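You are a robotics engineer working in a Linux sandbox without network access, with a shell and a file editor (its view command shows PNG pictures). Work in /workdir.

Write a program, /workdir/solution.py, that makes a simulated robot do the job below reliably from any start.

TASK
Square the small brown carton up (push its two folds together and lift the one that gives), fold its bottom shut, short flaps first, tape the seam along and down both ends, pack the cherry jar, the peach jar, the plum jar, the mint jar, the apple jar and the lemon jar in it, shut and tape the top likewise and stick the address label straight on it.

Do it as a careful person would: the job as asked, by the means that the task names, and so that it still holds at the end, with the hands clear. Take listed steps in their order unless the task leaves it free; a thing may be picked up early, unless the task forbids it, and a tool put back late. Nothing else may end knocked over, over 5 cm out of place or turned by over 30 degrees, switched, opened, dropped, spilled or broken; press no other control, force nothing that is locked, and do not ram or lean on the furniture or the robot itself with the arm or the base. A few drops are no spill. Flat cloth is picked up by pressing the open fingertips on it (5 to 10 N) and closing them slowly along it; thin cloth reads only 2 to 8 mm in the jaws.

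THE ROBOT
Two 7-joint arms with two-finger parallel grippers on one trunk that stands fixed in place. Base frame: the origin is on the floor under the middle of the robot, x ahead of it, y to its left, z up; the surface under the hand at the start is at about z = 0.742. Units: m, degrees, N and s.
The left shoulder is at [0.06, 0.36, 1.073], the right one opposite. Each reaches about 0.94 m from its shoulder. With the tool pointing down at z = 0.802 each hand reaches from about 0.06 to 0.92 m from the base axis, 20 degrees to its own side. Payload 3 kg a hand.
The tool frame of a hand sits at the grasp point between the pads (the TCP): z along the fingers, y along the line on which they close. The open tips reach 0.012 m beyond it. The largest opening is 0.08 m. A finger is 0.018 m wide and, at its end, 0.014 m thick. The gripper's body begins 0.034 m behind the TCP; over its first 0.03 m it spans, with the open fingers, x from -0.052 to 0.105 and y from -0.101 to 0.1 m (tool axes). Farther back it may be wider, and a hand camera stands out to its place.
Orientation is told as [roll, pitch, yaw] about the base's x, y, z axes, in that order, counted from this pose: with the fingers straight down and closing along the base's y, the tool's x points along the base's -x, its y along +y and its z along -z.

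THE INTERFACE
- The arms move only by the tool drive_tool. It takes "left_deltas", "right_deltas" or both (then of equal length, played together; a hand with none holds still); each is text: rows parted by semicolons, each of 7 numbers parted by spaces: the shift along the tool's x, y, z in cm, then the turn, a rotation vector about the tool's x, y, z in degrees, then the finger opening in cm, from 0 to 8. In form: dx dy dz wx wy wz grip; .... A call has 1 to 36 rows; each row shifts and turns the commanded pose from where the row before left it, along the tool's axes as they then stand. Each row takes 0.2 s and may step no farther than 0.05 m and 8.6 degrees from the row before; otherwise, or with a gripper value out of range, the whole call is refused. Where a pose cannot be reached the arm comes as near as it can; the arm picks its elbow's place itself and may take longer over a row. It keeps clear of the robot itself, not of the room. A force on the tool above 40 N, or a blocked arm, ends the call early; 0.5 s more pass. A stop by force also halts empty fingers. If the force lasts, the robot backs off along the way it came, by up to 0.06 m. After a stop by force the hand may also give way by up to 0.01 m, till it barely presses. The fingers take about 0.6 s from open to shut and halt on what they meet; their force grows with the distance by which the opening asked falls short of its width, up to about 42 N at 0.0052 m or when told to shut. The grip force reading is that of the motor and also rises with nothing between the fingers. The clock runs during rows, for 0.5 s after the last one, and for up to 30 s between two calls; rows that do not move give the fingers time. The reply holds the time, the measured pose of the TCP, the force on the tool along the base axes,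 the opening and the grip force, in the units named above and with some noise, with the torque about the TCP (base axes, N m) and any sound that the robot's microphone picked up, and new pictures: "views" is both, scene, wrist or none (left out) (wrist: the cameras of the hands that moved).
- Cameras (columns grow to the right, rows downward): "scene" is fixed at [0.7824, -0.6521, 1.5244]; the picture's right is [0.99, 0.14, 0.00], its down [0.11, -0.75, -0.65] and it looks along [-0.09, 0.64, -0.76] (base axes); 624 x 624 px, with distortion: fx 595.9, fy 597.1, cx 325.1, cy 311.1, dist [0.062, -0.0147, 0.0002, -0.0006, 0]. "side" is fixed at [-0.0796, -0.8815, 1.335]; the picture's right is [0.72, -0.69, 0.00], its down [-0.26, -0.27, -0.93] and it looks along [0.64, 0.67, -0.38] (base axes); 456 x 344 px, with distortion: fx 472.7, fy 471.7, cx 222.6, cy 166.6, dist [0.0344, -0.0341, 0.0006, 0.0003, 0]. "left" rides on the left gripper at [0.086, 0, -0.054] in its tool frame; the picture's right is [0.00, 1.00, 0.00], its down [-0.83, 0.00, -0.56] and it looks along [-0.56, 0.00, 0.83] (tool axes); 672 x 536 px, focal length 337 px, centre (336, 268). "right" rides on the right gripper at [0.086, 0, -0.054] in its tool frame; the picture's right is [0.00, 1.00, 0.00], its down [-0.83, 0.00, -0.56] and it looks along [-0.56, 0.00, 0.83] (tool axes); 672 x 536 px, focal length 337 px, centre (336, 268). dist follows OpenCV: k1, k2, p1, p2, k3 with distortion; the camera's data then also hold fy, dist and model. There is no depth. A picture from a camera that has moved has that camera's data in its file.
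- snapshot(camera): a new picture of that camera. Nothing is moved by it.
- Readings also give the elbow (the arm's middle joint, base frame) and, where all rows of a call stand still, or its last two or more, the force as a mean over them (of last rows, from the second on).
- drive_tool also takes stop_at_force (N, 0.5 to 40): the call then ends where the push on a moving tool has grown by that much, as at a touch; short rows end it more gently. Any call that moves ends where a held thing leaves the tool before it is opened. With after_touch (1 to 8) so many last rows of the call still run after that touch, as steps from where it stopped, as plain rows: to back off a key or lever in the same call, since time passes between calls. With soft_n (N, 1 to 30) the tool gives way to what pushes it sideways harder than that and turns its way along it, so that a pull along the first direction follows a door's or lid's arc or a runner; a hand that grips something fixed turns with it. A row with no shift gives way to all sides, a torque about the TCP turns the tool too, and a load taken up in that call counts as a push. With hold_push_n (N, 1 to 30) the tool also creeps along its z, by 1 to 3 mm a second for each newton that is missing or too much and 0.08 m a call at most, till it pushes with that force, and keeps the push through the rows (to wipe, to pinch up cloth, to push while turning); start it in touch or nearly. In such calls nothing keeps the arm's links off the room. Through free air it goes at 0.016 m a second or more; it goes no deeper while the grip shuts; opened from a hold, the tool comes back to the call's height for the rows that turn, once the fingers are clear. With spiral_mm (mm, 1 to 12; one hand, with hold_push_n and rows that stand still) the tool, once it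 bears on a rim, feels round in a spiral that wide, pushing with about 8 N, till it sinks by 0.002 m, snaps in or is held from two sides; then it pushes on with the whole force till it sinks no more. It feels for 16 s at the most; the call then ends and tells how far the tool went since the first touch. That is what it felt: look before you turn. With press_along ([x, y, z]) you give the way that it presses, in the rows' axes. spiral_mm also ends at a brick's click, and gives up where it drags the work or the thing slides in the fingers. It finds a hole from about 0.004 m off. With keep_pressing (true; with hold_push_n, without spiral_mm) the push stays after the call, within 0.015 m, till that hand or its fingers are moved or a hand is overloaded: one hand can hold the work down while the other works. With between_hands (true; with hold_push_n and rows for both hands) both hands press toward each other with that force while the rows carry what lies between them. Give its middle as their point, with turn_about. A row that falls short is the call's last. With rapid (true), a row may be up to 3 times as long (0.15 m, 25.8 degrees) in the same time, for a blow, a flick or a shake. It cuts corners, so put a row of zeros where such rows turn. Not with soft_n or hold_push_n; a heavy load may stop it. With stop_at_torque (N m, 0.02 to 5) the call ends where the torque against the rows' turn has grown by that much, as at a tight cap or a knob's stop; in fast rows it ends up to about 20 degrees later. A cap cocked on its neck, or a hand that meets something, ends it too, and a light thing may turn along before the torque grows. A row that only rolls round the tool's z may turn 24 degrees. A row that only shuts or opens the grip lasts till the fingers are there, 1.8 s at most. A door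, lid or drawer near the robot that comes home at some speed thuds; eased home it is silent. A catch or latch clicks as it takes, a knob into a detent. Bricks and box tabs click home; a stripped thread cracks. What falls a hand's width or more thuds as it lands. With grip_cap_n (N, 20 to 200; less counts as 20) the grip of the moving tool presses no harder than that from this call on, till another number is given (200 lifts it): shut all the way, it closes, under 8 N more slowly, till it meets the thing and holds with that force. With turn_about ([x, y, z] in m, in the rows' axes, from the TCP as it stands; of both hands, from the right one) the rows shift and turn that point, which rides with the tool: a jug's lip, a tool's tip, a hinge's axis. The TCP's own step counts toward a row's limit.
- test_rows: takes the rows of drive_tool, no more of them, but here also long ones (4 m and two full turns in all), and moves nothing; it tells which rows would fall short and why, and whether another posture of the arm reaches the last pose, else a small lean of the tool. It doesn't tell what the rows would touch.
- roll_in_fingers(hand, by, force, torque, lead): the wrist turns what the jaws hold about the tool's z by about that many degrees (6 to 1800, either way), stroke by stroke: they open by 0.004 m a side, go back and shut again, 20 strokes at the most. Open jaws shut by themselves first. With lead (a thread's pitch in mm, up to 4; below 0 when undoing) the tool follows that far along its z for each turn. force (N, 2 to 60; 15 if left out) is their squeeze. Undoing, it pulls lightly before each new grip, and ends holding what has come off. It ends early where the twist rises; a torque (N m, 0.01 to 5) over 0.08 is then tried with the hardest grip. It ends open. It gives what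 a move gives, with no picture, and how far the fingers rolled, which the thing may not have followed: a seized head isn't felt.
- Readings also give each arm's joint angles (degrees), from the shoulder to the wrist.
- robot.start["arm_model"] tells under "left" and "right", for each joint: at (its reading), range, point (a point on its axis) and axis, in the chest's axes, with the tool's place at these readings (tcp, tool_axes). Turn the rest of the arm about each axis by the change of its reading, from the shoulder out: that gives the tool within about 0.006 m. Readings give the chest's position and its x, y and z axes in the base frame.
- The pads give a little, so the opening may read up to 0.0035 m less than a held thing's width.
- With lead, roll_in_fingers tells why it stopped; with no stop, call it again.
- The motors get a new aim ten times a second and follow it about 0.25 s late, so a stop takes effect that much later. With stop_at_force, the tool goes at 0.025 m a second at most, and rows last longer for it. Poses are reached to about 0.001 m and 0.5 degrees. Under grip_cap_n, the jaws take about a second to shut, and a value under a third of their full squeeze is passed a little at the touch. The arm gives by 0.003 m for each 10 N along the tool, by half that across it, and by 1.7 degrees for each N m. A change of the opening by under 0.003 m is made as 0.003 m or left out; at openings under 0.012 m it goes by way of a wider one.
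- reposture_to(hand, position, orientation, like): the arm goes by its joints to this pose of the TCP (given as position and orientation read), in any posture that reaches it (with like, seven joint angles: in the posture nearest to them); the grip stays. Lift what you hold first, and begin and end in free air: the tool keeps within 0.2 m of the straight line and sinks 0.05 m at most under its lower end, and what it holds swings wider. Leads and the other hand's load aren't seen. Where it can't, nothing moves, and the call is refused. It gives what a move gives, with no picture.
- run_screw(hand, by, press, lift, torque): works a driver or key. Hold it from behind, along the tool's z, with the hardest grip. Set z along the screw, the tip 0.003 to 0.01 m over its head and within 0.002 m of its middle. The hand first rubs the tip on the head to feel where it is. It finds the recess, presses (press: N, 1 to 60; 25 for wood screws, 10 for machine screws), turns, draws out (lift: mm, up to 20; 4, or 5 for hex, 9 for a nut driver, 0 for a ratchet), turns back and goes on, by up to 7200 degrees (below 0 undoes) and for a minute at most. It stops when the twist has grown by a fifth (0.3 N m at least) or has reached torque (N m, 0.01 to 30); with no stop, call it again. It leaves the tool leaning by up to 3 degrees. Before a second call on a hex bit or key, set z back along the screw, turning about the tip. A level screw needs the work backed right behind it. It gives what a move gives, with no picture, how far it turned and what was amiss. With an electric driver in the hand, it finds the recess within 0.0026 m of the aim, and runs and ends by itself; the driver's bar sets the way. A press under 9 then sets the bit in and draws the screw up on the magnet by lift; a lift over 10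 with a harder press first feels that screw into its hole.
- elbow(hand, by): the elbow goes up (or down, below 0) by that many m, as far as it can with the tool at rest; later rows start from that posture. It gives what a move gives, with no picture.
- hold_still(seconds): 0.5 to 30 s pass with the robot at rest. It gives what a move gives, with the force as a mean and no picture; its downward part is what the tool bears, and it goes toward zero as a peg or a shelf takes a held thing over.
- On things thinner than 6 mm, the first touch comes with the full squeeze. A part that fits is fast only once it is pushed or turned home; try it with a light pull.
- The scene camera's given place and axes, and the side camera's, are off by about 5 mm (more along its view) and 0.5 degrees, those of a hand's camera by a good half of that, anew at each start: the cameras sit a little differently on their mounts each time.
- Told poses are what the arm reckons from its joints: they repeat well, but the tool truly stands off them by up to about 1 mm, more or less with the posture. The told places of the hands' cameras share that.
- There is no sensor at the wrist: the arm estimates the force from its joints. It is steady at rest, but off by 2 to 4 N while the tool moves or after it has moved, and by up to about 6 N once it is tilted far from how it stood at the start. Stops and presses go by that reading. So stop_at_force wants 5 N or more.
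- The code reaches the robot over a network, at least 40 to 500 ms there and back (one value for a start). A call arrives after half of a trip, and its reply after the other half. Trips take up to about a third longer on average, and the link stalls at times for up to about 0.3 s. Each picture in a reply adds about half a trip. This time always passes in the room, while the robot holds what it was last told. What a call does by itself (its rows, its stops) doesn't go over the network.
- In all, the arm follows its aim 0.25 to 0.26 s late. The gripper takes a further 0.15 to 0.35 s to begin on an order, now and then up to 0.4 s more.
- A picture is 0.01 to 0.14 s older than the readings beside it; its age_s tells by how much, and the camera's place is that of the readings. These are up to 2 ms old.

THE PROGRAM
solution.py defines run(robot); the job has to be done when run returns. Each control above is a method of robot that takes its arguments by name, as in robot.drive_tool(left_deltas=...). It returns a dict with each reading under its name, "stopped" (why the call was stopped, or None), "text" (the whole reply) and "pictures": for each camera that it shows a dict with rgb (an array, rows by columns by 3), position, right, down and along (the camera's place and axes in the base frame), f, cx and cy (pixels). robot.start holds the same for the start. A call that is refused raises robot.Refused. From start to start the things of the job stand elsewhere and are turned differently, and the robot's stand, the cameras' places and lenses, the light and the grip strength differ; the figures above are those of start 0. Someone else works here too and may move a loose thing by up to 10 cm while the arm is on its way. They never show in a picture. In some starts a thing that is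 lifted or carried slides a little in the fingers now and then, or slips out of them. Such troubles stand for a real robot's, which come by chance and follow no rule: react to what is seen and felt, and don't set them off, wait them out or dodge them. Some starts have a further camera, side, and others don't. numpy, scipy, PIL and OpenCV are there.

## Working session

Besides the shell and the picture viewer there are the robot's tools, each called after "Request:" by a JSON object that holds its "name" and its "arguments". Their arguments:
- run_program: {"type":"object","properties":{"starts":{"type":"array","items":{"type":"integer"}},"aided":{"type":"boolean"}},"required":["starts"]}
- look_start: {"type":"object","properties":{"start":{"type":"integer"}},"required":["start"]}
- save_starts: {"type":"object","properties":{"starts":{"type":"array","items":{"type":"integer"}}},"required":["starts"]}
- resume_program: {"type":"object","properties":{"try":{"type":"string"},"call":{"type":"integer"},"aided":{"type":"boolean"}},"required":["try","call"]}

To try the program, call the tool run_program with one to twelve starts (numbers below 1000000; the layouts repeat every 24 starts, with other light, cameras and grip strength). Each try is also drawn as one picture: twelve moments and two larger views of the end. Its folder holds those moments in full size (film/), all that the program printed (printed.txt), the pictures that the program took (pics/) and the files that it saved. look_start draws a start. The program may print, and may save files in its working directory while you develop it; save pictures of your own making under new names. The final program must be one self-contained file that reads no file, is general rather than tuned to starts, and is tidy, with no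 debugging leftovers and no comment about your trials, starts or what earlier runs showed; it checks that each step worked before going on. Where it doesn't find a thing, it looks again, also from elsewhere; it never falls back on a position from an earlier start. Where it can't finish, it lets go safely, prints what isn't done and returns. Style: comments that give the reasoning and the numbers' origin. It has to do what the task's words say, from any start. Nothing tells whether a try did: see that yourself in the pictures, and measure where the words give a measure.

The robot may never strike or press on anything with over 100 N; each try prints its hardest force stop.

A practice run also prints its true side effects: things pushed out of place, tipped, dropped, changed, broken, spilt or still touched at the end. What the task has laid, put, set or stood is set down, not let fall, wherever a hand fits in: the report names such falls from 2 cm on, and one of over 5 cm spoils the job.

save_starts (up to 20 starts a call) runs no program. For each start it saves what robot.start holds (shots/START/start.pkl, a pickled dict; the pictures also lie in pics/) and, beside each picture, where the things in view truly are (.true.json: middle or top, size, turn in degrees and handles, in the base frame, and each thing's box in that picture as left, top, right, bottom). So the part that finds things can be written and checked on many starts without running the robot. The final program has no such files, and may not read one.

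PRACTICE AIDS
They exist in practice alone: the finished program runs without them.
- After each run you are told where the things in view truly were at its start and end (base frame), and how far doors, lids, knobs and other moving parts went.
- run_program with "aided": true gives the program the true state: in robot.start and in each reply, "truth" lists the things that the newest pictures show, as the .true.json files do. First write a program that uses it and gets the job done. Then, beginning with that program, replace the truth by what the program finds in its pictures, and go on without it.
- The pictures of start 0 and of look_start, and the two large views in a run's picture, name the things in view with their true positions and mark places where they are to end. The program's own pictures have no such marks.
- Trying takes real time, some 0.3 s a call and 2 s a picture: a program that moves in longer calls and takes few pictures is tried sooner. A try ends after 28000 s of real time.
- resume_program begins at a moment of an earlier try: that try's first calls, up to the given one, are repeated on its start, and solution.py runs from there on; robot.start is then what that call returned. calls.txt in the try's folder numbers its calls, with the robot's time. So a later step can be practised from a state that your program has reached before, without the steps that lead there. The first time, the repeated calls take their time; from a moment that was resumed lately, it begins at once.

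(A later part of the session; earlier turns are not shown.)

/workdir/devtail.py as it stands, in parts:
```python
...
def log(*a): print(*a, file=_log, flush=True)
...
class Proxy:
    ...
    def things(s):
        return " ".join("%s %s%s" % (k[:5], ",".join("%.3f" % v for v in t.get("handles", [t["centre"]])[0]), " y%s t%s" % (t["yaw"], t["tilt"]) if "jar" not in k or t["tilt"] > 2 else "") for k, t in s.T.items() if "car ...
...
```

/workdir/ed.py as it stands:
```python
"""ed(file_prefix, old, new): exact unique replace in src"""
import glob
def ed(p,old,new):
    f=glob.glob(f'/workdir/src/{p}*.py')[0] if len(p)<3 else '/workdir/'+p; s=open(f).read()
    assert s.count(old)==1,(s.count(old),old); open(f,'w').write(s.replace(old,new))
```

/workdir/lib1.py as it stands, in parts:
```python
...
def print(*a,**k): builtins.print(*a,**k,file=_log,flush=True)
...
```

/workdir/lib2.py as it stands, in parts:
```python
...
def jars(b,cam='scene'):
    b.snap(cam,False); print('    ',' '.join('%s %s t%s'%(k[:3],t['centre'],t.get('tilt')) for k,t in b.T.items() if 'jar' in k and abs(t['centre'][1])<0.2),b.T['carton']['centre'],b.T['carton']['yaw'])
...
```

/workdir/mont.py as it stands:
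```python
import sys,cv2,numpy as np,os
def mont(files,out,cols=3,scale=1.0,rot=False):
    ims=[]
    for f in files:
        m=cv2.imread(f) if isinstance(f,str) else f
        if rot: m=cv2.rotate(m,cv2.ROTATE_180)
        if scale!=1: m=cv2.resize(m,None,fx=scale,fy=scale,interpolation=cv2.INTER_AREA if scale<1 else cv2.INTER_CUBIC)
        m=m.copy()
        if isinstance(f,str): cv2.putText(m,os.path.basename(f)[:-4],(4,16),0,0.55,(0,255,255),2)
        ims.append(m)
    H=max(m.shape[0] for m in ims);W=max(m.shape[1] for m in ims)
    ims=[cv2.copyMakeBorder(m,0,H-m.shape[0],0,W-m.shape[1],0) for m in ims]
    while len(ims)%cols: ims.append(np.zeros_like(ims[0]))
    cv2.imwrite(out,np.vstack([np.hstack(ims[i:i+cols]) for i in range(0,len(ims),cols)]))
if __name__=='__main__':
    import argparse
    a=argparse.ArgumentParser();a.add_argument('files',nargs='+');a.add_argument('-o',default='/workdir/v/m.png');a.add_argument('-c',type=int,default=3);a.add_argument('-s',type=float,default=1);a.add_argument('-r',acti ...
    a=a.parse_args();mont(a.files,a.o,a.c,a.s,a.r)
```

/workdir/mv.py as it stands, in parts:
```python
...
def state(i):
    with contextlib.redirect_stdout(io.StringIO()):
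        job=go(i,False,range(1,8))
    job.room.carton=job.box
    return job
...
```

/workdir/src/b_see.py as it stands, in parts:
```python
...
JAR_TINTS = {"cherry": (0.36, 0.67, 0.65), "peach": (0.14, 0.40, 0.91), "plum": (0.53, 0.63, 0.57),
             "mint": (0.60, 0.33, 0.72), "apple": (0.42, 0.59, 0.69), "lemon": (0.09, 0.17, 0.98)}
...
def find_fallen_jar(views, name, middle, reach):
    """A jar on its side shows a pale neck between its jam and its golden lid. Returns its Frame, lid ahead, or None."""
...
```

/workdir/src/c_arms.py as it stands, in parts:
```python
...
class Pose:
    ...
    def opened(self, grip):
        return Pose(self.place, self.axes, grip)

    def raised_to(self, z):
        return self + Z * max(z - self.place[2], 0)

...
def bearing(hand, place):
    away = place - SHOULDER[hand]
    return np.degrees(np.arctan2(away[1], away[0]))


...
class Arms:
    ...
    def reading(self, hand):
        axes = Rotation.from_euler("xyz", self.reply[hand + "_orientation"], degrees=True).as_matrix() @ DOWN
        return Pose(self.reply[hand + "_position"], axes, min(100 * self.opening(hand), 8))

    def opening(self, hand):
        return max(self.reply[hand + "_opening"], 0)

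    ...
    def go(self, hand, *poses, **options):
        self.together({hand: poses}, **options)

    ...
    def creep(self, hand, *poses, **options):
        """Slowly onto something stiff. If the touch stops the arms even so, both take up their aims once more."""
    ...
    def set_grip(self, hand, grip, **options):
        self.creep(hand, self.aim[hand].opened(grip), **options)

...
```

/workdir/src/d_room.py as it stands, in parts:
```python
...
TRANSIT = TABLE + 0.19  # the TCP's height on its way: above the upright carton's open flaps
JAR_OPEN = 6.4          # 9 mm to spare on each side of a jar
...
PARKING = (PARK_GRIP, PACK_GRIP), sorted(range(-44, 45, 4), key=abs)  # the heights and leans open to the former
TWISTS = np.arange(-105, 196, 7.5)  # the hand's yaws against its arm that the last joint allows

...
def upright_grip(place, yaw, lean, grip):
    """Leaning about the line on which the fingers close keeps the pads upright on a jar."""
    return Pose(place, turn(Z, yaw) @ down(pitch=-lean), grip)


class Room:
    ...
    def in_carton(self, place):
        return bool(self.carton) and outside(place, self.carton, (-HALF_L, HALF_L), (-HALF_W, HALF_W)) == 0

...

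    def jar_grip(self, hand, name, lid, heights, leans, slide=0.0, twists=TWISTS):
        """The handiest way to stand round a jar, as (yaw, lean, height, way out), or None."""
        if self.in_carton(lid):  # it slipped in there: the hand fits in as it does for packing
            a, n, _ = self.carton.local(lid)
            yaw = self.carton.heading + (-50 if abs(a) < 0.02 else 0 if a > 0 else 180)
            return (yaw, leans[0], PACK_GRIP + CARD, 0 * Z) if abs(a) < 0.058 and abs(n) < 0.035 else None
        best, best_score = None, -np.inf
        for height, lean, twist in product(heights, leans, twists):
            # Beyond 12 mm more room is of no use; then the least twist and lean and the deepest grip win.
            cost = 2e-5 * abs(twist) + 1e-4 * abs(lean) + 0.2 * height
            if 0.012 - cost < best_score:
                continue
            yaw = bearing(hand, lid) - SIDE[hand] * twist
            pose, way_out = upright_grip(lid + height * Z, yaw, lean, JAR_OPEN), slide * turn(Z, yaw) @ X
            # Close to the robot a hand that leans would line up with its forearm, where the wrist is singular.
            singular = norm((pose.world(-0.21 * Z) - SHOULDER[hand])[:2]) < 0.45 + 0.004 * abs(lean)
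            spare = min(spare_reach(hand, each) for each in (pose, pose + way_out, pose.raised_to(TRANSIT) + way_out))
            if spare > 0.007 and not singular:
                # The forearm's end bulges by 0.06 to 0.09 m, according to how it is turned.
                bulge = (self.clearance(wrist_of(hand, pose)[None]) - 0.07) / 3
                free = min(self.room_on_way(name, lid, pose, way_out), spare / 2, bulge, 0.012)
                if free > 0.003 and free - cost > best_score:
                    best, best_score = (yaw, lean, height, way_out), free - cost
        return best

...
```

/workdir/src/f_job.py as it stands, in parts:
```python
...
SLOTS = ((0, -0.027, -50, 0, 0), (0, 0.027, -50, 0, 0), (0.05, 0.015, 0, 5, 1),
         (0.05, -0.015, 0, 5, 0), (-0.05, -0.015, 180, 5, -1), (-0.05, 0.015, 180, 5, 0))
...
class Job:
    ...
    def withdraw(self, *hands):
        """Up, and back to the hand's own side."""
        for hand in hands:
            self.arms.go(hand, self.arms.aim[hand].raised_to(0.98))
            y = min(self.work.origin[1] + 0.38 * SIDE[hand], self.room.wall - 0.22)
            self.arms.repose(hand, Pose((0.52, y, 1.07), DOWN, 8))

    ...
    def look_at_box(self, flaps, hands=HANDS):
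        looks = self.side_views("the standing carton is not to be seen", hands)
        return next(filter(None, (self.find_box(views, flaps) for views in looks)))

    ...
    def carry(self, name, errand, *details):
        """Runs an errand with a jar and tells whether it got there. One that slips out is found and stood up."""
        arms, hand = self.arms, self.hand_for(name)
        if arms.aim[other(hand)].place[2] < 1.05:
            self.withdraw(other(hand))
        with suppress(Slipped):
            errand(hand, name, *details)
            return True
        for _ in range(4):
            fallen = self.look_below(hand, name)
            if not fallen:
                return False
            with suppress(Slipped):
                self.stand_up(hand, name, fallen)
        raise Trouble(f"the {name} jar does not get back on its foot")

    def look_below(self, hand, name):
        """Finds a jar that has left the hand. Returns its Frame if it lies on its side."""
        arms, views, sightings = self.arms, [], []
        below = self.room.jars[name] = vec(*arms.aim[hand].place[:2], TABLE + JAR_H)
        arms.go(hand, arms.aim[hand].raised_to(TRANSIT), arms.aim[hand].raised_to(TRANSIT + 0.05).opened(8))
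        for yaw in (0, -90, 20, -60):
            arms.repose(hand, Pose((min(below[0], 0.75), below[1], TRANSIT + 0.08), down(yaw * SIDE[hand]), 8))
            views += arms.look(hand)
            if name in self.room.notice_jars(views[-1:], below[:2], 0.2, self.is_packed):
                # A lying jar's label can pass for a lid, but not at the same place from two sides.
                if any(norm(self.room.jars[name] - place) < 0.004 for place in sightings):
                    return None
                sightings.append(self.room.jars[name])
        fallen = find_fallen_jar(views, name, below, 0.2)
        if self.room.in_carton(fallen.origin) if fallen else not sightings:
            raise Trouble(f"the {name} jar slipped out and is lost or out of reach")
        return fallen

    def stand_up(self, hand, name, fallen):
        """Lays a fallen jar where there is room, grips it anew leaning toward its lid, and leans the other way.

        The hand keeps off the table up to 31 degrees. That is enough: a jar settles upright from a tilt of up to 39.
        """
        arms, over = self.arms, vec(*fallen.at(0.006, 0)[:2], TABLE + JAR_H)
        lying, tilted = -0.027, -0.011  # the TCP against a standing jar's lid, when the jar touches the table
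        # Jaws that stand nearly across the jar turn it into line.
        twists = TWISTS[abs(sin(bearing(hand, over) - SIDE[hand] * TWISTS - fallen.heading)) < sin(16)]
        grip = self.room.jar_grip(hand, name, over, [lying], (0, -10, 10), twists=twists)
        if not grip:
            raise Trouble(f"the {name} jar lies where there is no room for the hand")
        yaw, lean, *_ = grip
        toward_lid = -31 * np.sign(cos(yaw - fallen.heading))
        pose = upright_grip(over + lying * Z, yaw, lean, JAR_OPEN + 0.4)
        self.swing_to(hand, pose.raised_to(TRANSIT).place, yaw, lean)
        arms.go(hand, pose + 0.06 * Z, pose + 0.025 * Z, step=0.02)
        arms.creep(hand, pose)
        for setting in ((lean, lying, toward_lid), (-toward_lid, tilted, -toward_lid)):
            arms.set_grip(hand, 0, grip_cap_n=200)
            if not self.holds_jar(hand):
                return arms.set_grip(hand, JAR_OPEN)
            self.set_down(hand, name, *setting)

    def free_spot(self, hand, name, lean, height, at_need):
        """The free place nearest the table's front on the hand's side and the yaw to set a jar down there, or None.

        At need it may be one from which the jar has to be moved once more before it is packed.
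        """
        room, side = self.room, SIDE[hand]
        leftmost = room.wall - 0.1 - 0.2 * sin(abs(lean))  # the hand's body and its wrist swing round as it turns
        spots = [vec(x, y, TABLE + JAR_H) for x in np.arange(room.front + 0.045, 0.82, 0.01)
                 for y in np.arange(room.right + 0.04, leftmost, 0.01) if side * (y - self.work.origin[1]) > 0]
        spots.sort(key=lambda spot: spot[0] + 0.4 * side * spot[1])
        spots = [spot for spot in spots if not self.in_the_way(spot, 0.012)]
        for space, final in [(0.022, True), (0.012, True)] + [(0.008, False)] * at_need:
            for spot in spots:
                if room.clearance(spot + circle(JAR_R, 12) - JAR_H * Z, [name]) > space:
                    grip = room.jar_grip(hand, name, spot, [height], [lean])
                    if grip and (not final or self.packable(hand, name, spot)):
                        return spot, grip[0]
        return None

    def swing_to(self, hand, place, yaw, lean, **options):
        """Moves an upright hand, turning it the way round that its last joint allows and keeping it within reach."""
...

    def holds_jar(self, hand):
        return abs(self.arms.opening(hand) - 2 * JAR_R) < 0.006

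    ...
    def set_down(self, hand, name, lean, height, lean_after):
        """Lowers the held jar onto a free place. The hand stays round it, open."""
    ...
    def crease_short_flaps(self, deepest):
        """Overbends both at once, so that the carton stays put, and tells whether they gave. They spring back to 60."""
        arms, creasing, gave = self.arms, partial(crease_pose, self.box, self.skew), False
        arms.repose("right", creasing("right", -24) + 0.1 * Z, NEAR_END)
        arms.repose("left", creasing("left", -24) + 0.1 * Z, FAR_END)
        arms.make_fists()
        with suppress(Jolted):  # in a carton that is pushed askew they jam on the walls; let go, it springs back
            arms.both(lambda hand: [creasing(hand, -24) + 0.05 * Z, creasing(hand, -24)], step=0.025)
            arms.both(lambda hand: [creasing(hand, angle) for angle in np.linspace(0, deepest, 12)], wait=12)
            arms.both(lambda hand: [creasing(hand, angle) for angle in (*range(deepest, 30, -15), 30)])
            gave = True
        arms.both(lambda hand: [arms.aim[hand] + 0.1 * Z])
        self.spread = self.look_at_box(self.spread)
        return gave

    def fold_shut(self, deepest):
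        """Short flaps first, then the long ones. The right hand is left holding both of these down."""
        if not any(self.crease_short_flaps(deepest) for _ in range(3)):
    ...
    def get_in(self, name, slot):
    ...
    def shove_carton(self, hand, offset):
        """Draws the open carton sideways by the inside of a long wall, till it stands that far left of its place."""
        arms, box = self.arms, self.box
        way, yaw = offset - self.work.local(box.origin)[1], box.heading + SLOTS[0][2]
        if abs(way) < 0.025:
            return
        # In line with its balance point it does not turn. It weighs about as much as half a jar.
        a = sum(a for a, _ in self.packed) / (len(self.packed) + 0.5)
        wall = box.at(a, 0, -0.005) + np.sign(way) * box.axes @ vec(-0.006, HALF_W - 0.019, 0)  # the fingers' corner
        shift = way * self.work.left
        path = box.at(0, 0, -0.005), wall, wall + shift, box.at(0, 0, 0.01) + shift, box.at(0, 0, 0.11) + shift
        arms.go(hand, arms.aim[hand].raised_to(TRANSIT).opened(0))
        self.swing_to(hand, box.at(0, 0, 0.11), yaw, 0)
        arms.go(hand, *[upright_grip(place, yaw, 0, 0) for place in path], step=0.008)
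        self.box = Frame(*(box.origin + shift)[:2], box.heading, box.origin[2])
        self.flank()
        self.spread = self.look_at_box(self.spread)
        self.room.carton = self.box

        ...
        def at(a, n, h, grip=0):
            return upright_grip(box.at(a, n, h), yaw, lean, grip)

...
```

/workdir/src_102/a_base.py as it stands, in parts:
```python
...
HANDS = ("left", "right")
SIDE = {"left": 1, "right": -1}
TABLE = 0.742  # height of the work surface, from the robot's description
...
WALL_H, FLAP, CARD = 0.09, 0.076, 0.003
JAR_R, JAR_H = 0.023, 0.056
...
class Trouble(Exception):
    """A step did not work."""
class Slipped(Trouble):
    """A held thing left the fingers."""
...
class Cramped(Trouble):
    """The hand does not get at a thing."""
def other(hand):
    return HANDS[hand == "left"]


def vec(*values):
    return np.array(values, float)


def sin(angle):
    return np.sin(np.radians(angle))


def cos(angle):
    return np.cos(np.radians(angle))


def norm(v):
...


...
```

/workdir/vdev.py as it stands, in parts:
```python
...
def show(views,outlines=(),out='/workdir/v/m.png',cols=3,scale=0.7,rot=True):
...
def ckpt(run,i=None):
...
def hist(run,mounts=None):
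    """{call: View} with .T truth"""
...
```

```bash
cd /workdir; sed -n 70,215p src/c_arms.py
```

```text
def bearing(hand, place):
    away = place - SHOULDER[hand]
    return np.degrees(np.arctan2(away[1], away[0]))


def yaw_of(hand, pose):
    """The yaw of a hand that points about down, within the turn that its last joint allows (-209 to 119)."""
    yaw, middle = np.degrees(np.arctan2(-pose.axes[0, 1], pose.axes[1, 1])), bearing(hand, pose.place) - 45 * SIDE[hand]
    return middle + (yaw - middle + 180) % 360 - 180


class Arms:
    """Drives the hands through poses. Rows chain from the aim, not from the reading, so a push is kept up."""

    def __init__(self, robot):
        self.robot, self.reply = robot, robot.start
        self.aim = {hand: self.reading(hand) for hand in HANDS}
        self.mounts = {hand: np.zeros(6) for hand in HANDS}
        self.sounds = ""

    def reading(self, hand):
        axes = Rotation.from_euler("xyz", self.reply[hand + "_orientation"], degrees=True).as_matrix() @ DOWN
        return Pose(self.reply[hand + "_position"], axes, min(100 * self.opening(hand), 8))

    def opening(self, hand):
        return max(self.reply[hand + "_opening"], 0)

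    def lag(self, hand, point=np.zeros(3)):
        """How far a point of the tool stays from its aim: about 0.5 mm for each newton."""
        return self.reading(hand).world(point) - self.aim[hand].world(point)

    def note(self, reply, hands, expected_stop=False):
        self.reply = reply
        self.sounds += " ".join(line for line in reply["text"].split("\n") if "heard" in line)
        failed = reply["stopped"] or next((line for line in reply["text"].split("\n") if "short by" in line), None)
        for hand in HANDS if reply["stopped"] else hands if failed else ():  # a stop also drops the other hand's aim
            self.aim[hand] = self.reading(hand).opened(self.aim[hand].grip)
        if failed and not (expected_stop and reply["stopped"]):
            raise (Slipped if "left the tool" in failed else Jolted if "force" in failed else Trouble)(failed)

    def go(self, hand, *poses, **options):
        self.together({hand: poses}, **options)

    def both(self, poses_of, **options):
        self.together({hand: poses_of(hand) for hand in HANDS}, **options)

    def together(self, ways, step=0.04, swing=8.0, wait=0, **options):
        """Straight from pose to pose, at most step and swing a row, then wait rows at rest."""
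        stops = {hand: [self.aim[hand]] for hand in ways}
        for goals in zip(*ways.values()):
            legs = [(hand, stops[hand][-1], goal) for hand, goal in zip(ways, goals)]
            turns = [Rotation.from_matrix(start.axes.T @ goal.axes) for _, start, goal in legs]
            count = max(1, *(norm(goal.place - start.place) / step for _, start, goal in legs),
                        *(np.degrees(rotation.magnitude()) / swing for rotation in turns))
            for share in np.linspace(0, 1, int(np.ceil(count - 1e-6)) + 1)[1:]:
                for (hand, start, goal), rotation in zip(legs, turns):
                    axes = start.axes @ Rotation.from_rotvec(rotation.as_rotvec() * share).as_matrix()
                    stops[hand].append(Pose(start.place + (goal.place - start.place) * share, axes, goal.grip))
        stops = {hand: poses + poses[-1:] * wait for hand, poses in stops.items()}
        for first in range(0, len(next(iter(stops.values()))) - 1, 36):
            rows = {}
            for hand, poses in stops.items():
                part = poses[first:first + 37]
                rows[hand + "_deltas"] = "; ".join(map(self.row, part, part[1:]))
                self.aim[hand] = part[-1]
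            self.note(self.robot.drive_tool(**rows, **options), ways, "stop_at_force" in options)
            if self.reply["stopped"]:
                break

    @staticmethod
    def row(start, goal):
        rotation = Rotation.from_matrix(start.axes.T @ goal.axes).as_rotvec(degrees=True)
        shift = 100 * (goal.place - start.place) @ start.axes
        return " ".join(f"{value:.4f}" for value in (*shift, *rotation, goal.grip))

    def shift(self, hand, by, **options):
        self.go(hand, self.aim[hand] + by, **options)

    def creep(self, hand, *poses, **options):
        """Slowly onto something stiff. If the touch stops the arms even so, both take up their aims once more."""
        holding = self.aim[other(hand)]
        try:
            self.go(hand, *poses, step=CREEP, wait=2, **options)
        except Jolted:
            self.go(other(hand), holding, step=CREEP)
            self.go(hand, *poses, step=CREEP / 2, wait=2, **options)

    def press(self, hand, direction, lag, point=np.zeros(3)):
        """Moves on till a point of the tool lags by that much. Returns the way to the touch and the aim's whole way."""
        free, width, gone, behind, touches = self.lag(hand, point), self.opening(hand), 0, 0, []
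        while behind < lag - 0.0004 and len(touches) < 4:  # what gives way to four pushes would only slide off
            if gone > 0.03:
                raise Trouble("nothing is felt where the carton should be")
            gone += lag - behind
            self.creep(hand, self.aim[hand] + direction * (lag - behind))
            behind = (free - self.lag(hand, point)) @ direction
            if self.aim[hand].grip == 0 and self.opening(hand) > width + 0.0002:
                behind = lag  # what the fingers hold begins to turn in them and so takes no more
            touches += [gone - behind] * int(behind > 0.0018)  # less may be the joints' friction
        return touches[0], gone

    def set_grip(self, hand, grip, **options):
        self.creep(hand, self.aim[hand].opened(grip), **options)

    def make_fists(self):
        """A row that only shuts the fingers lasts till they are there. Under a cap they would be slow."""
        self.both(lambda hand: [self.aim[hand].opened(0)], wait=1, grip_cap_n=200)

    def repose(self, hand, pose, like=None):
        """Through free air by the joints, into the posture nearest to like; else elbow up."""
        if like is None:
            heading = -SIDE[hand] * bearing(hand, pose.place)
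            like = (heading, 15, 0, 115, 0, 52, heading + SIDE[hand] * yaw_of(hand, pose))
        orientation = Rotation.from_matrix(pose.axes @ DOWN).as_euler("xyz", degrees=True).tolist()
        for rise in (0, 0.01, 0.03, 0.06):  # if it finds no way, there may be one that ends a little higher
            goal = pose.opened(self.aim[hand].grip) + rise * Z
            with suppress(self.robot.Refused):
                self.note(self.robot.reposture_to(hand=hand, position=goal.place.tolist(), orientation=orientation,
                                                  like=[float(angle) for angle in like]), [hand])
                self.aim[hand] = goal
                return
        raise Trouble(f"the {hand} arm finds no way")

    def view(self, hand, picture):
        """A picture with both hands and the other forearm blanked out."""
        margin, hiding = box_corners(*[(-0.004, 0.004)] * 3), []
        for each in HANDS:
            pose = self.reading(each)
            parts = hand_parts(pose.grip)[:5 if each == hand else None]  # the rest lies behind its own camera
            hiding += [pose.world((part[:, None] + margin).reshape(-1, 3)) for part in parts]
            if each != hand:
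                joints = (pose.world(-0.21 * Z), self.reply[each + "_elbow"])
                hiding.append(np.vstack([joint + box_corners(*[(-0.07, 0.07)] * 3) for joint in joints]))
        return View(hand, picture, hiding, self.mounts[hand])

    def picture(self, hand):
        return self.robot.snapshot(camera=hand)["pictures"][hand]

    def look(self, *hands):
        return [self.view(hand, self.picture(hand)) for hand in hands]
```

```bash
cd /workdir; cat > /tmp/e.py <<'E'
from ed import ed
ed('f','''        for _ in range(4):
            fallen = self.look_below(hand, name)
            if not fallen:
                return False
            with suppress(Slipped):
                self.stand_up(hand, name, fallen)
        raise Trouble(f"the {name} jar does not get back on its foot")

    def look_below(self, hand, name):
        """Finds a jar that has left the hand. Returns its Frame if it lies on its side."""
        arms, views, sightings = self.arms, [], []
        below = self.room.jars[name] = vec(*arms.aim[hand].place[:2], TABLE + JAR_H)
''','''        left_at = arms.aim[hand].place
        for _ in range(5):
            try:
                fallen = self.look_below(hand, name, left_at)
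                if not fallen:
                    return False
                with suppress(Slipped):
                    self.stand_up(hand, name, fallen)
                left_at = arms.aim[hand].place
            except Cramped:  # it may lie beside a flap or under it, so the carton gives way
                if not (self.room.carton and self.shove_carton(hand, -FLAP * SIDE[hand])):
                    break
                self.withdraw(other(hand))
        raise Trouble(f"the {name} jar slipped out and does not get back on its foot")

    def look_below(self, hand, name, place):
        """Finds a jar that left the hand at a place. Returns its Frame if it lies on its side."""
        arms, views, sightings = self.arms, [], []
        below = self.room.jars[name] = vec(*place[:2], TABLE + JAR_H)
''')
ed('f','''                if any(norm(self.room.jars[name] - place) < 0.004 for place in sightings):''','''                if any(norm(self.room.jars[name] - lid) < 0.004 for lid in sightings):''')
ed('f','''        if self.room.in_carton(fallen.origin) if fallen else not sightings:
            raise Trouble(f"the {name} jar slipped out and is lost or out of reach")
        return fallen
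''','''        if fallen and self.room.in_carton(fallen.origin):
            raise Trouble(f"the {name} jar slipped out and lies on its side in the carton")
        if not fallen and not sightings:
            raise Cramped(f"the {name} jar is not to be seen")
        return fallen
''')
ed('f','''            raise Trouble(f"the {name} jar lies where there is no room for the hand")''','''            raise Cramped(f"the {name} jar lies where there is no room for the hand")''')
ed('f','''        """Draws the open carton sideways by the inside of a long wall, till it stands that far left of its place."""
''','''        """Draws the open carton sideways by the inside of a long wall, till it stands that far left of its place.

        Tells whether it had to be moved.
        """
''')
ed('f','''        if abs(way) < 0.025:
            return
''','''        if abs(way) < 0.025:
            return False
''')
ed('f','''        self.spread = self.look_at_box(self.spread)
        self.room.carton = self.box

    def pack_jar''','''        self.spread = self.look_at_box(self.spread)
        self.room.carton = self.box
        return True

    def pack_jar''')
E
python3 /tmp/e.py; ./mk 8 110_start202:8; grep -n "STEP" runs/110_start202/log.txt
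```

```text
('110_start202', 8) resume call 288
1:== STEP 0 find the things (call 0, t 0)
17:== STEP 1 square the carton up (call 13, t 11)
114:== STEP 2 stand it bottom up (call 103, t 168)
139:== STEP 3 spread the long bottom flaps (call 126, t 237)
153:== STEP 4 fold the bottom shut (call 140, t 259)
193:== STEP 5 tape the bottom (call 179, t 341)
270:== STEP 6 turn the carton over (call 255, t 486)
291:== STEP 7 spread the long top flaps (call 274, t 532)
305:== STEP 8 pack the jars (call 288, t 554)
```

Request:
{"name": "resume_program", "arguments": {"try": "110_start202", "call": 288, "aided": true}}

```text
start 202: the program ran to its end; ended at 788 s after 106 calls; force stops 0; side effects: none; picture: runs/111_start202/film.png
truly, at the start (base frame, m): small brown carton middle [0.66, 0.186, 0.744], turned -74.0 degrees; cherry jar middle [0.614, 0.363, 0.77], turned -24.0 degrees; small brown carton inside top [0.622, 0.175, 0.82], turned -74.0 degrees; peach jar middle [0.691, 0.346, 0.77], turned -88.0 degrees; plum jar middle [0.783, 0.356, 0.77], turned 14.0 degrees; mint jar middle [0.609, -0.121, 0.77], turned -52.0 degrees; apple jar middle [0.671, -0.212, 0.77], turned 102.0 degrees; lemon jar middle [0.767, -0.12, 0.77], turned 71.0 degrees; address label middle [0.871, -0.216, 0.817], turned -63.0 degrees; small brown carton right bottom flap middle [0.632, -0.009, 0.746], turned to -0.0 degrees (shut 90.0, open 0.0); small brown carton back bottom flap middle [0.62, 0.018, 0.753], turned to 0.0 degrees (shut 90.0, open 0.0); small brown carton left bottom flap middle [0.574, 0.193, 0.75], turned to 0.0 degrees (shut 90.0, open 0.0); small brown carton front bottom flap middle [0.579, 0.163, 0.744], turned to 0.0 degrees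 (shut 90.0, open 0.0); small brown carton left wall middle [0.651, 0.215, 0.75], turned to 2.0 degrees (shut 90.0, open 0.0); small brown carton back wall middle [0.701, 0.041, 0.753], turned to 178.0 degrees (shut 90.0, open 0.0); small brown carton left top flap middle [0.728, 0.237, 0.75], turned to 0.0 degrees (shut 90.0, open 0.0)
truly, at the end (base frame, m): small brown carton middle [0.601, 0.013, 0.789], turned -166.0 degrees; cherry jar middle [0.588, 0.059, 0.774], turned -60.0 degrees; small brown carton inside top [0.583, 0.087, 0.75], turned -166.0 degrees; peach jar middle [0.574, 0.113, 0.774], turned -123.0 degrees; plum jar middle [0.619, 0.146, 0.777], turned 25.0 degrees; mint jar middle [0.63, 0.082, 0.777], turned -17.0 degrees; apple jar middle [0.602, -0.252, 0.765], turned 118.0 degrees; lemon jar middle [0.639, -0.287, 0.77], turned 74.0 degrees; address label middle [0.871, -0.216, 0.817], turned -63.0 degrees; small brown carton front top flap middle [0.61, -0.024, 0.84], turned to -82.1 degrees (shut 90.0, open 0.0); small brown carton back top flap middle [0.552, 0.198, 0.84], turned to -82.2 degrees (shut 90.0, open 0.0); label feeder middle [0.895, -0.204, 0.779], turned -63.0 degrees; small brown carton left top flap middle [0.686, 0.113, 0.869], turned to -0.9 degrees (shut 90.0, open 0.0); small brown carton right top flap middle [0.478, 0.061, 0.869], turned to 1.0 degrees (shut 90.0, open 0.0); small brown carton back wall middle [0.562, 0.161, 0.789], turned to 91.2 degrees (shut 90.0, open 0.0); small brown carton front bottom flap middle [0.592, 0.05, 0.744], turned to 90.1 degrees (shut 90.0, open 0.0)
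truly, parts that move: small brown carton right bottom flap turns from 90 (shut) to 0 (open) degrees: -0 at the start, -0 to 109.1 on the way, 89.8 at the end; small brown carton back bottom flap turns from 90 (shut) to 0 (open) degrees: 0 at the start, -148.1 to 90.3 on the way, 90.1 at the end; small brown carton left bottom flap turns from 90 (shut) to 0 (open) degrees: 0 at the start, 0 to 110.3 on the way, 89.8 at the end; small brown carton front bottom flap turns from 90 (shut) to 0 (open) degrees: 0 at the start, -149.5 to 90.3 on the way, 90.1 at the end; small brown carton left wall turns from 90 (shut) to 0 (open) degrees: 2 at the start, 2 to 135 on the way, 88.8 at the end; small brown carton back wall turns from 90 (shut) to 0 (open) degrees: 178 at the start, 45 to 178 on the way, 91.2 at the end; small brown carton left top flap turns from 90 (shut) to 0 (open) degrees: 0 at the start, -1 to 0 on the way, -0.9 at the end; small brown carton front top flap turns from 90 (shut) to 0 (open) degrees: 0 at the start, -148.5 to 2.9 on the way, -82.1 at the end
```

```bash
cd /workdir; ./L 111_start202 | tail -36 | cut -c1-220
```

```text
360 lift_jar:1297  |r 0.671,-0.214,0.802 lag -0.7,-0.5,-0.2 F 1,0,1 g63.7/0 q10,36,4,112,-11,29,46 
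361 lift_jar:1298  |r 0.671,-0.214,0.802 lag -0.7,-0.4,0.0 F 1,0,0 g44.7/41 q10,36,4,112,-11,29,46 
362 lift_jar:1300  |r 0.671,-0.214,0.822 lag -0.6,-0.1,0.1 F -0,-1,-2 g44.7/41 q9,33,4,112,-10,31,46 
363 pack_jar:1820  |r 0.672,-0.214,0.933 lag -0.1,-0.5,0.7 F 0,1,-1 g26.6/0 q8,21,6,112,-8,43,43 heard: thud STOP stopped in row 4 (right hand): the held thing left the tool; the commanded pose is now the measured one
364 look_below:1195  |r 0.671,-0.214,0.982 lag -0.2,0.1,0.1 F -1,0,0 g79.7/0 q8,17,6,111,-7,48,42 
365 look_below:1197 RP |r 0.671,-0.214,1.012 lag -0.8,0.1,0.0 F 0,-1,-2 g79.7/0 q16,17,-2,105,1,58,13 
  JARS lem 0.7,-1.1
367 look_below:1197 RP |r 0.672,-0.214,1.012 lag 0.0,0.4,0.2 F 1,-1,1 g79.7/0 q12,17,1,105,-0,58,-76 
  JARS lem 0.7,-0.9
369 look_below:1197 RP |r 0.672,-0.214,1.012 lag 0.3,-0.2,-0.1 F -1,1,-1 g79.7/0 q19,17,-6,105,2,58,32 
  JARS lem 1.1,-1.1
371 look_below:1197 RP |r 0.672,-0.214,1.012 lag 0.2,-0.1,0.4 F 1,1,1 g79.7/0 q10,17,3,105,-1,58,-46 
  JARS lem 0.7,-0.5
373 shove_carton:1799  |r 0.672,-0.214,1.012 lag 0.3,-0.1,0.2 F 1,1,1 g0.0/32 q10,17,3,105,-1,58,-46 
374 swing_to:1264  |r 0.612,0.022,0.944 lag 0.7,-0.5,-0.1 F -0,-0,1 g0.0/31 q39,29,-4,97,3,54,63 
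375 shove_carton:1801  |r 0.584,0.128,0.835 lag 0.8,-0.1,0.2 F -1,2,0 g0.0/32 q45,46,-2,85,3,49,71 
376 shove_carton:1801  |r 0.587,0.090,0.944 lag 0.4,-0.5,-0.2 F 1,2,0 g0.0/31 q43,33,-3,91,2,56,69 
377 flank:1009 RP |r 0.634,-0.041,0.995 lag 0.2,-0.3,0.4 F -0,0,1 g0.0/32 q27,23,3,99,-1,59,-80 
378 flank:1009 RP |l 0.538,0.222,0.995 lag 0.1,-0.4,0.4 F 0,-2,2 g64.5/0 q10,-3,6,134,0,49,-54 
379 side_views:1106  |l 0.541,0.213,0.986 lag -0.1,0.1,1.0 F 1,-1,1 g79.9/0 q10,-1,7,134,0,47,-53 |r 0.631,-0.031,0.984 lag -0.1,-0.0,-0.2 F -0,1,1 g79.9/0 q27,24,3,99,-1,57,-79 
  LOC find_box:1095 top_outline 0.5816 0.0864 13.9 [-80.6 -81.    1.2] share 0.83
      TRUTH box 0.5810 0.0870 0.7890 psi 13.5 age 4 ctn [0.601, 0.013, 0.789] y-166.0 t90 frbo 90 lewa 89 bawa 91 leto -1 frto -82 rito 1 bato -82
383 withdraw:1001  |l 0.541,0.213,0.986 lag -0.1,-0.0,1.1 F 1,-1,1 g79.9/0 q10,-1,7,134,0,47,-53 
384 withdraw:1003 RP |l 0.520,0.400,1.071 lag 0.2,0.4,0.6 F -1,-2,1 g79.9/0 q-4,-14,-2,135,-0,60,-5 
385 look_below:1195  |r 0.631,-0.031,0.984 lag -0.2,0.2,-0.2 F -1,1,-0 g79.9/0 q27,24,3,99,-1,57,-79 
386 look_below:1197 RP |r 0.672,-0.214,1.012 lag 0.4,0.0,0.3 F -0,-0,-0 g79.9/0 q18,17,-6,105,2,58,12 
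  JARS lem 1.2,-0.9
388 look_below:1197 RP |r 0.672,-0.214,1.012 lag 0.0,0.1,0.4 F 2,-0,-1 g79.9/0 q12,17,2,105,-1,58,-76 
  JARS lem 0.5,-0.5
390 look_below:1197 RP |r 0.672,-0.214,1.012 lag 0.2,-0.1,-0.2 F -2,0,-0 g79.9/0 q19,17,-6,105,2,58,32 
  JARS lem 1.1,-0.9
392 look_below:1197 RP |r 0.672,-0.214,1.012 lag -0.1,0.4,0.2 F 1,1,-0 g79.9/0 q10,17,3,105,-1,58,-46 
  JARS lem 0.9,-0.9
== TROUBLE the apple jar slipped out and does not get back on its foot ['pack:1761', 'get_in:1776', 'carry:1189']
    TRUTH box 0.5810 0.0870 0.7890 psi 13.5 age 9 ctn [0.601, 0.013, 0.789] y-166.0 t90 frbo 90 bawa 91 leto -1 frto -82 rito 1 bato -82
    cherr 0.588,0.059,0.774 peach 0.574,0.113,0.774 plum  0.619,0.146,0.777 mint  0.630,0.082,0.777 apple 0.602,-0.252,0.765 y118.0 t90 lemon 0.639,-0.287,0.770 addre 0.871,-0.216,0.817 y-63.0 t0 red t 0.646,0.465,0.771 
```

```bash
cd /workdir; cat > v/x.py <<'E'
exec(open('/workdir/vdev.py').read())
H=hist('111_start202',ckpt('110_start202',8)['arms']['mounts']); cs=sorted(H)[-4:]; print(cs)
vs=[H[c] for c in cs]
F=find_fallen_jar(vs,'apple',vec(0.672,-0.214,0.8),0.2); print(F and F.pose)
show(vs,cols=2,scale=0.7,rot=False)
E
OMP_NUM_THREADS=1 timeout 300 python3 - < v/x.py
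```

```text
[387, 389, 391, 393]
[  0.601  -0.252 210.   ]
```

View /workdir/v/m.png

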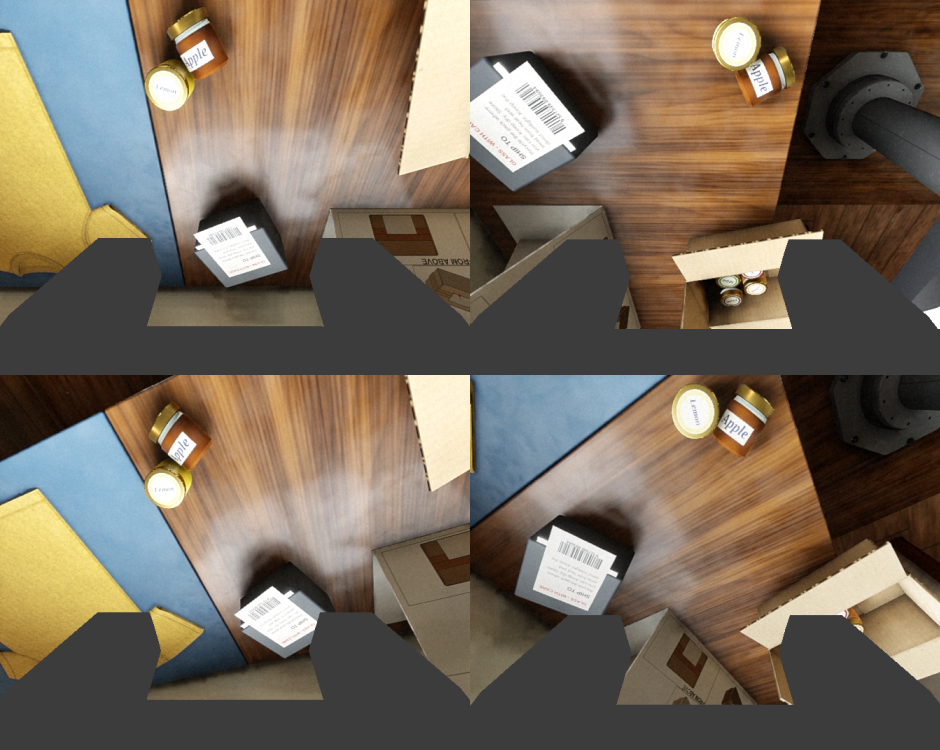

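```bash
cd /workdir; cat > /tmp/e.py <<'E'
from ed import ed
import re
s=open('src/f_job.py').read()
i=s.index('    def stand_up('); j=s.index('    def free_spot(')
s=s[:i]+'''    def stand_up(self, hand, name, fallen):
        """Lays a fallen jar where there is room, grips it anew leaning toward its lid, and leans the other way.

        The hand keeps off the table up to 31 degrees. That is enough: a jar settles upright from a tilt of up to 39.
        """
        # Jaws that stand nearly across the jar turn it into line.
        if grip := self.straddle(hand, name, fallen.at(0.006, 0), fallen.heading, 16, JAR_OPEN + 0.4):
            tip = -31 * np.sign(cos(grip[0] - fallen.heading))
            width, settings = 2 * JAR_R, [(grip[1], LYING_GRIP, tip), (-tip, TILTED_GRIP, -tip)]
        # One that has rolled up against something is taken by its ends, and for now only laid elsewhere.
        elif grip := self.straddle(hand, name, fallen.origin, fallen.heading + 90, 5, 8):
            width, settings = JAR_H, [(grip[1], LYING_GRIP, grip[1])]
        else:
            raise Cramped(f"the {name} jar lies where there is no room for the hand")
        for setting in settings:
            self.arms.set_grip(hand, 0, grip_cap_n=200)
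            if not self.holds_jar(hand, width):
                return self.arms.set_grip(hand, JAR_OPEN)
            self.set_down(hand, name, *setting)

    def straddle(self, hand, name, place, heading, slack, opening):
        """Lowers the fingers round a lying jar, within slack of square to the heading. Returns the grip, or None."""
        over = vec(*place[:2], TABLE + JAR_H)
        twists = TWISTS[abs(sin(bearing(hand, over) - SIDE[hand] * TWISTS - heading)) < sin(slack)]
        grip = self.room.jar_grip(hand, name, over, [LYING_GRIP], (0, -10, 10, -20), 0, twists, opening)
        if grip:
            pose = upright_grip(over + LYING_GRIP * Z, *grip[:2], opening)
            self.swing_to(hand, pose.raised_to(TRANSIT).place, *grip[:2])
            self.arms.go(hand, pose + 0.06 * Z, pose + 0.025 * Z, step=0.02)
            self.arms.creep(hand, pose)
        return grip

'''+s[j:]
open('src/f_job.py','w').write(s)
ed('f','''    def holds_jar(self, hand):
        return abs(self.arms.opening(hand) - 2 * JAR_R) < 0.006''','''    def holds_jar(self, hand, width=2 * JAR_R):
        return abs(self.arms.opening(hand) - width) < 0.006''')
ed('f','''        for space, final in [(0.022, True), (0.012, True)] + [(0.008, False)] * at_need:''',
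'''        roomy = [(0.04, True)] * (height == LYING_GRIP)  # the fingers then fit round it whichever way it lies
        for space, final in roomy + [(0.022, True), (0.012, True)] + [(0.008, False)] * at_need:''')
ed('d','''TWISTS = np.arange''','''LYING_GRIP, TILTED_GRIP = -0.027, -0.011  # against that lid's height too, when a lying or tilted jar touches the table
TWISTS = np.arange''')
ed('d','''slide=0.0, twists=TWISTS):''','''slide=0.0, twists=TWISTS, opening=JAR_OPEN):''')
ed('d','''upright_grip(lid + height * Z, yaw, lean, JAR_OPEN), slide''','''upright_grip(lid + height * Z, yaw, lean, opening), slide''')
E
python3 /tmp/e.py; python3 --version; awk 'length>120' src/*.py; cat > exp.py <<'E'
import pickle
arms.reply=P.r.start
for h in HANDS: arms.aim[h]=arms.reading(h).opened(8 if h=="right" else 6.4)
job.room.carton=job.box
for n in ("cherry","peach","plum","mint"): del job.room.jars[n]
job.packed=[vec(0,-0.027),vec(0,0.027),vec(0.05,0.048),vec(0.05,-0.015)]
def slip(*a): raise Slipped("x")
job.carry("apple",slip)
for name,slot in list(zip(JAR_TINTS,SLOTS))[4:]:
    job.get_in(name,slot); job.shove_carton("right",0)
log(P.state()); log(P.things())
raise Trouble("exp done")
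E
EXP=exp.py ./mk 8 110_start202:8; sed -n 360,366p runs/111_start202/calls.txt | cut -c1-120; wc -l runs/111_start202/calls.txt; head -3 runs/111_start202/calls.txt | cut -c1-150
```

```text
Python 3.13.15
('110_start202', 8) resume call 288
360 689.1 s drive_tool
361 691.4 s drive_tool
362 692.9 s drive_tool
363 694.7 s drive_tool
364 696.6 s drive_tool
365 698.2 s reposture_to
366 698.5 s snapshot
394 runs/111_start202/calls.txt
1 0.9 s reposture_to
2 1.8 s reposture_to
3 4.6 s drive_tool
```

Request:
{"name": "resume_program", "arguments": {"try": "111_start202", "call": 363, "aided": true}}

```text
start 202: the program ran to its end; ended at 935 s after 99 calls; force stops 0; side effects: none; picture: runs/112_start202/film.png
truly, at the start (base frame, m): small brown carton middle [0.66, 0.186, 0.744], turned -74.0 degrees; cherry jar middle [0.614, 0.363, 0.77], turned -24.0 degrees; small brown carton inside top [0.622, 0.175, 0.82], turned -74.0 degrees; peach jar middle [0.691, 0.346, 0.77], turned -88.0 degrees; plum jar middle [0.783, 0.356, 0.77], turned 14.0 degrees; mint jar middle [0.609, -0.121, 0.77], turned -52.0 degrees; apple jar middle [0.671, -0.212, 0.77], turned 102.0 degrees; lemon jar middle [0.767, -0.12, 0.77], turned 71.0 degrees; address label middle [0.871, -0.216, 0.817], turned -63.0 degrees; small brown carton right bottom flap middle [0.632, -0.009, 0.746], turned to -0.0 degrees (shut 90.0, open 0.0); small brown carton back bottom flap middle [0.62, 0.018, 0.753], turned to 0.0 degrees (shut 90.0, open 0.0); small brown carton left bottom flap middle [0.574, 0.193, 0.75], turned to 0.0 degrees (shut 90.0, open 0.0); small brown carton front bottom flap middle [0.579, 0.163, 0.744], turned to 0.0 degrees (shut 90.0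, open 0.0); small brown carton left wall middle [0.651, 0.215, 0.75], turned to 2.0 degrees (shut 90.0, open 0.0); small brown carton back wall middle [0.701, 0.041, 0.753], turned to 178.0 degrees (shut 90.0, open 0.0); small brown carton left top flap middle [0.728, 0.237, 0.75], turned to 0.0 degrees (shut 90.0, open 0.0)
truly, at the end (base frame, m): small brown carton middle [0.629, -0.052, 0.789], turned -164.0 degrees; cherry jar middle [0.614, -0.006, 0.774], turned -58.0 degrees; small brown carton inside top [0.608, 0.021, 0.75], turned -164.0 degrees; peach jar middle [0.598, 0.047, 0.774], turned -121.0 degrees; plum jar middle [0.641, 0.082, 0.777], turned 28.0 degrees; mint jar middle [0.654, 0.018, 0.777], turned -15.0 degrees; apple jar middle [0.574, -0.042, 0.777], turned -121.0 degrees; lemon jar middle [0.554, 0.021, 0.777], turned -97.0 degrees; address label middle [0.871, -0.216, 0.817], turned -63.0 degrees; small brown carton right top flap middle [0.504, -0.008, 0.869], turned to 1.0 degrees (shut 90.0, open 0.0); small brown carton front top flap middle [0.639, -0.089, 0.84], turned to -82.2 degrees (shut 90.0, open 0.0); small brown carton back top flap middle [0.573, 0.131, 0.84], turned to -82.3 degrees (shut 90.0, open 0.0); small brown carton left top flap middle [0.709, 0.051, 0.869], turned to -0.9 degrees (shut 90.0, open 0.0); small brown carton right wall middle [0.503, -0.008, 0.789], turned to 88.8 degrees (shut 90.0, open 0.0); small brown carton back wall middle [0.583, 0.095, 0.789], turned to 91.2 degrees (shut 90.0, open 0.0); small brown carton right bottom flap middle [0.54, 0.003, 0.747], turned to 89.7 degrees (shut 90.0, open 0.0)
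truly, parts that move: small brown carton right bottom flap turns from 90 (shut) to 0 (open) degrees: -0 at the start, -0 to 89.8 on the way, 89.7 at the end; small brown carton back bottom flap turns from 90 (shut) to 0 (open) degrees: 0 at the start, 0 to 90.1 on the way, 90 at the end; small brown carton left bottom flap turns from 90 (shut) to 0 (open) degrees: 0 at the start, 0 to 89.8 on the way, 89.7 at the end; small brown carton front bottom flap turns from 90 (shut) to 0 (open) degrees: 0 at the start, 0 to 90.1 on the way, 90 at the end; small brown carton left wall turns from 90 (shut) to 0 (open) degrees: 2 at the start, 2 to 88.8 on the way, 88.8 at the end; small brown carton back wall turns from 90 (shut) to 0 (open) degrees: 178 at the start, 91.2 to 178 on the way, 91.2 at the end; small brown carton left top flap turns from 90 (shut) to 0 (open) degrees: 0 at the start, -0.9 to 0 on the way, -0.9 at the end; small brown carton front top flap turns from 90 (shut) to 0 (open) degrees: -82.3 at the start, -110.9 to -82.2 on the way, -82.2 at the end
```

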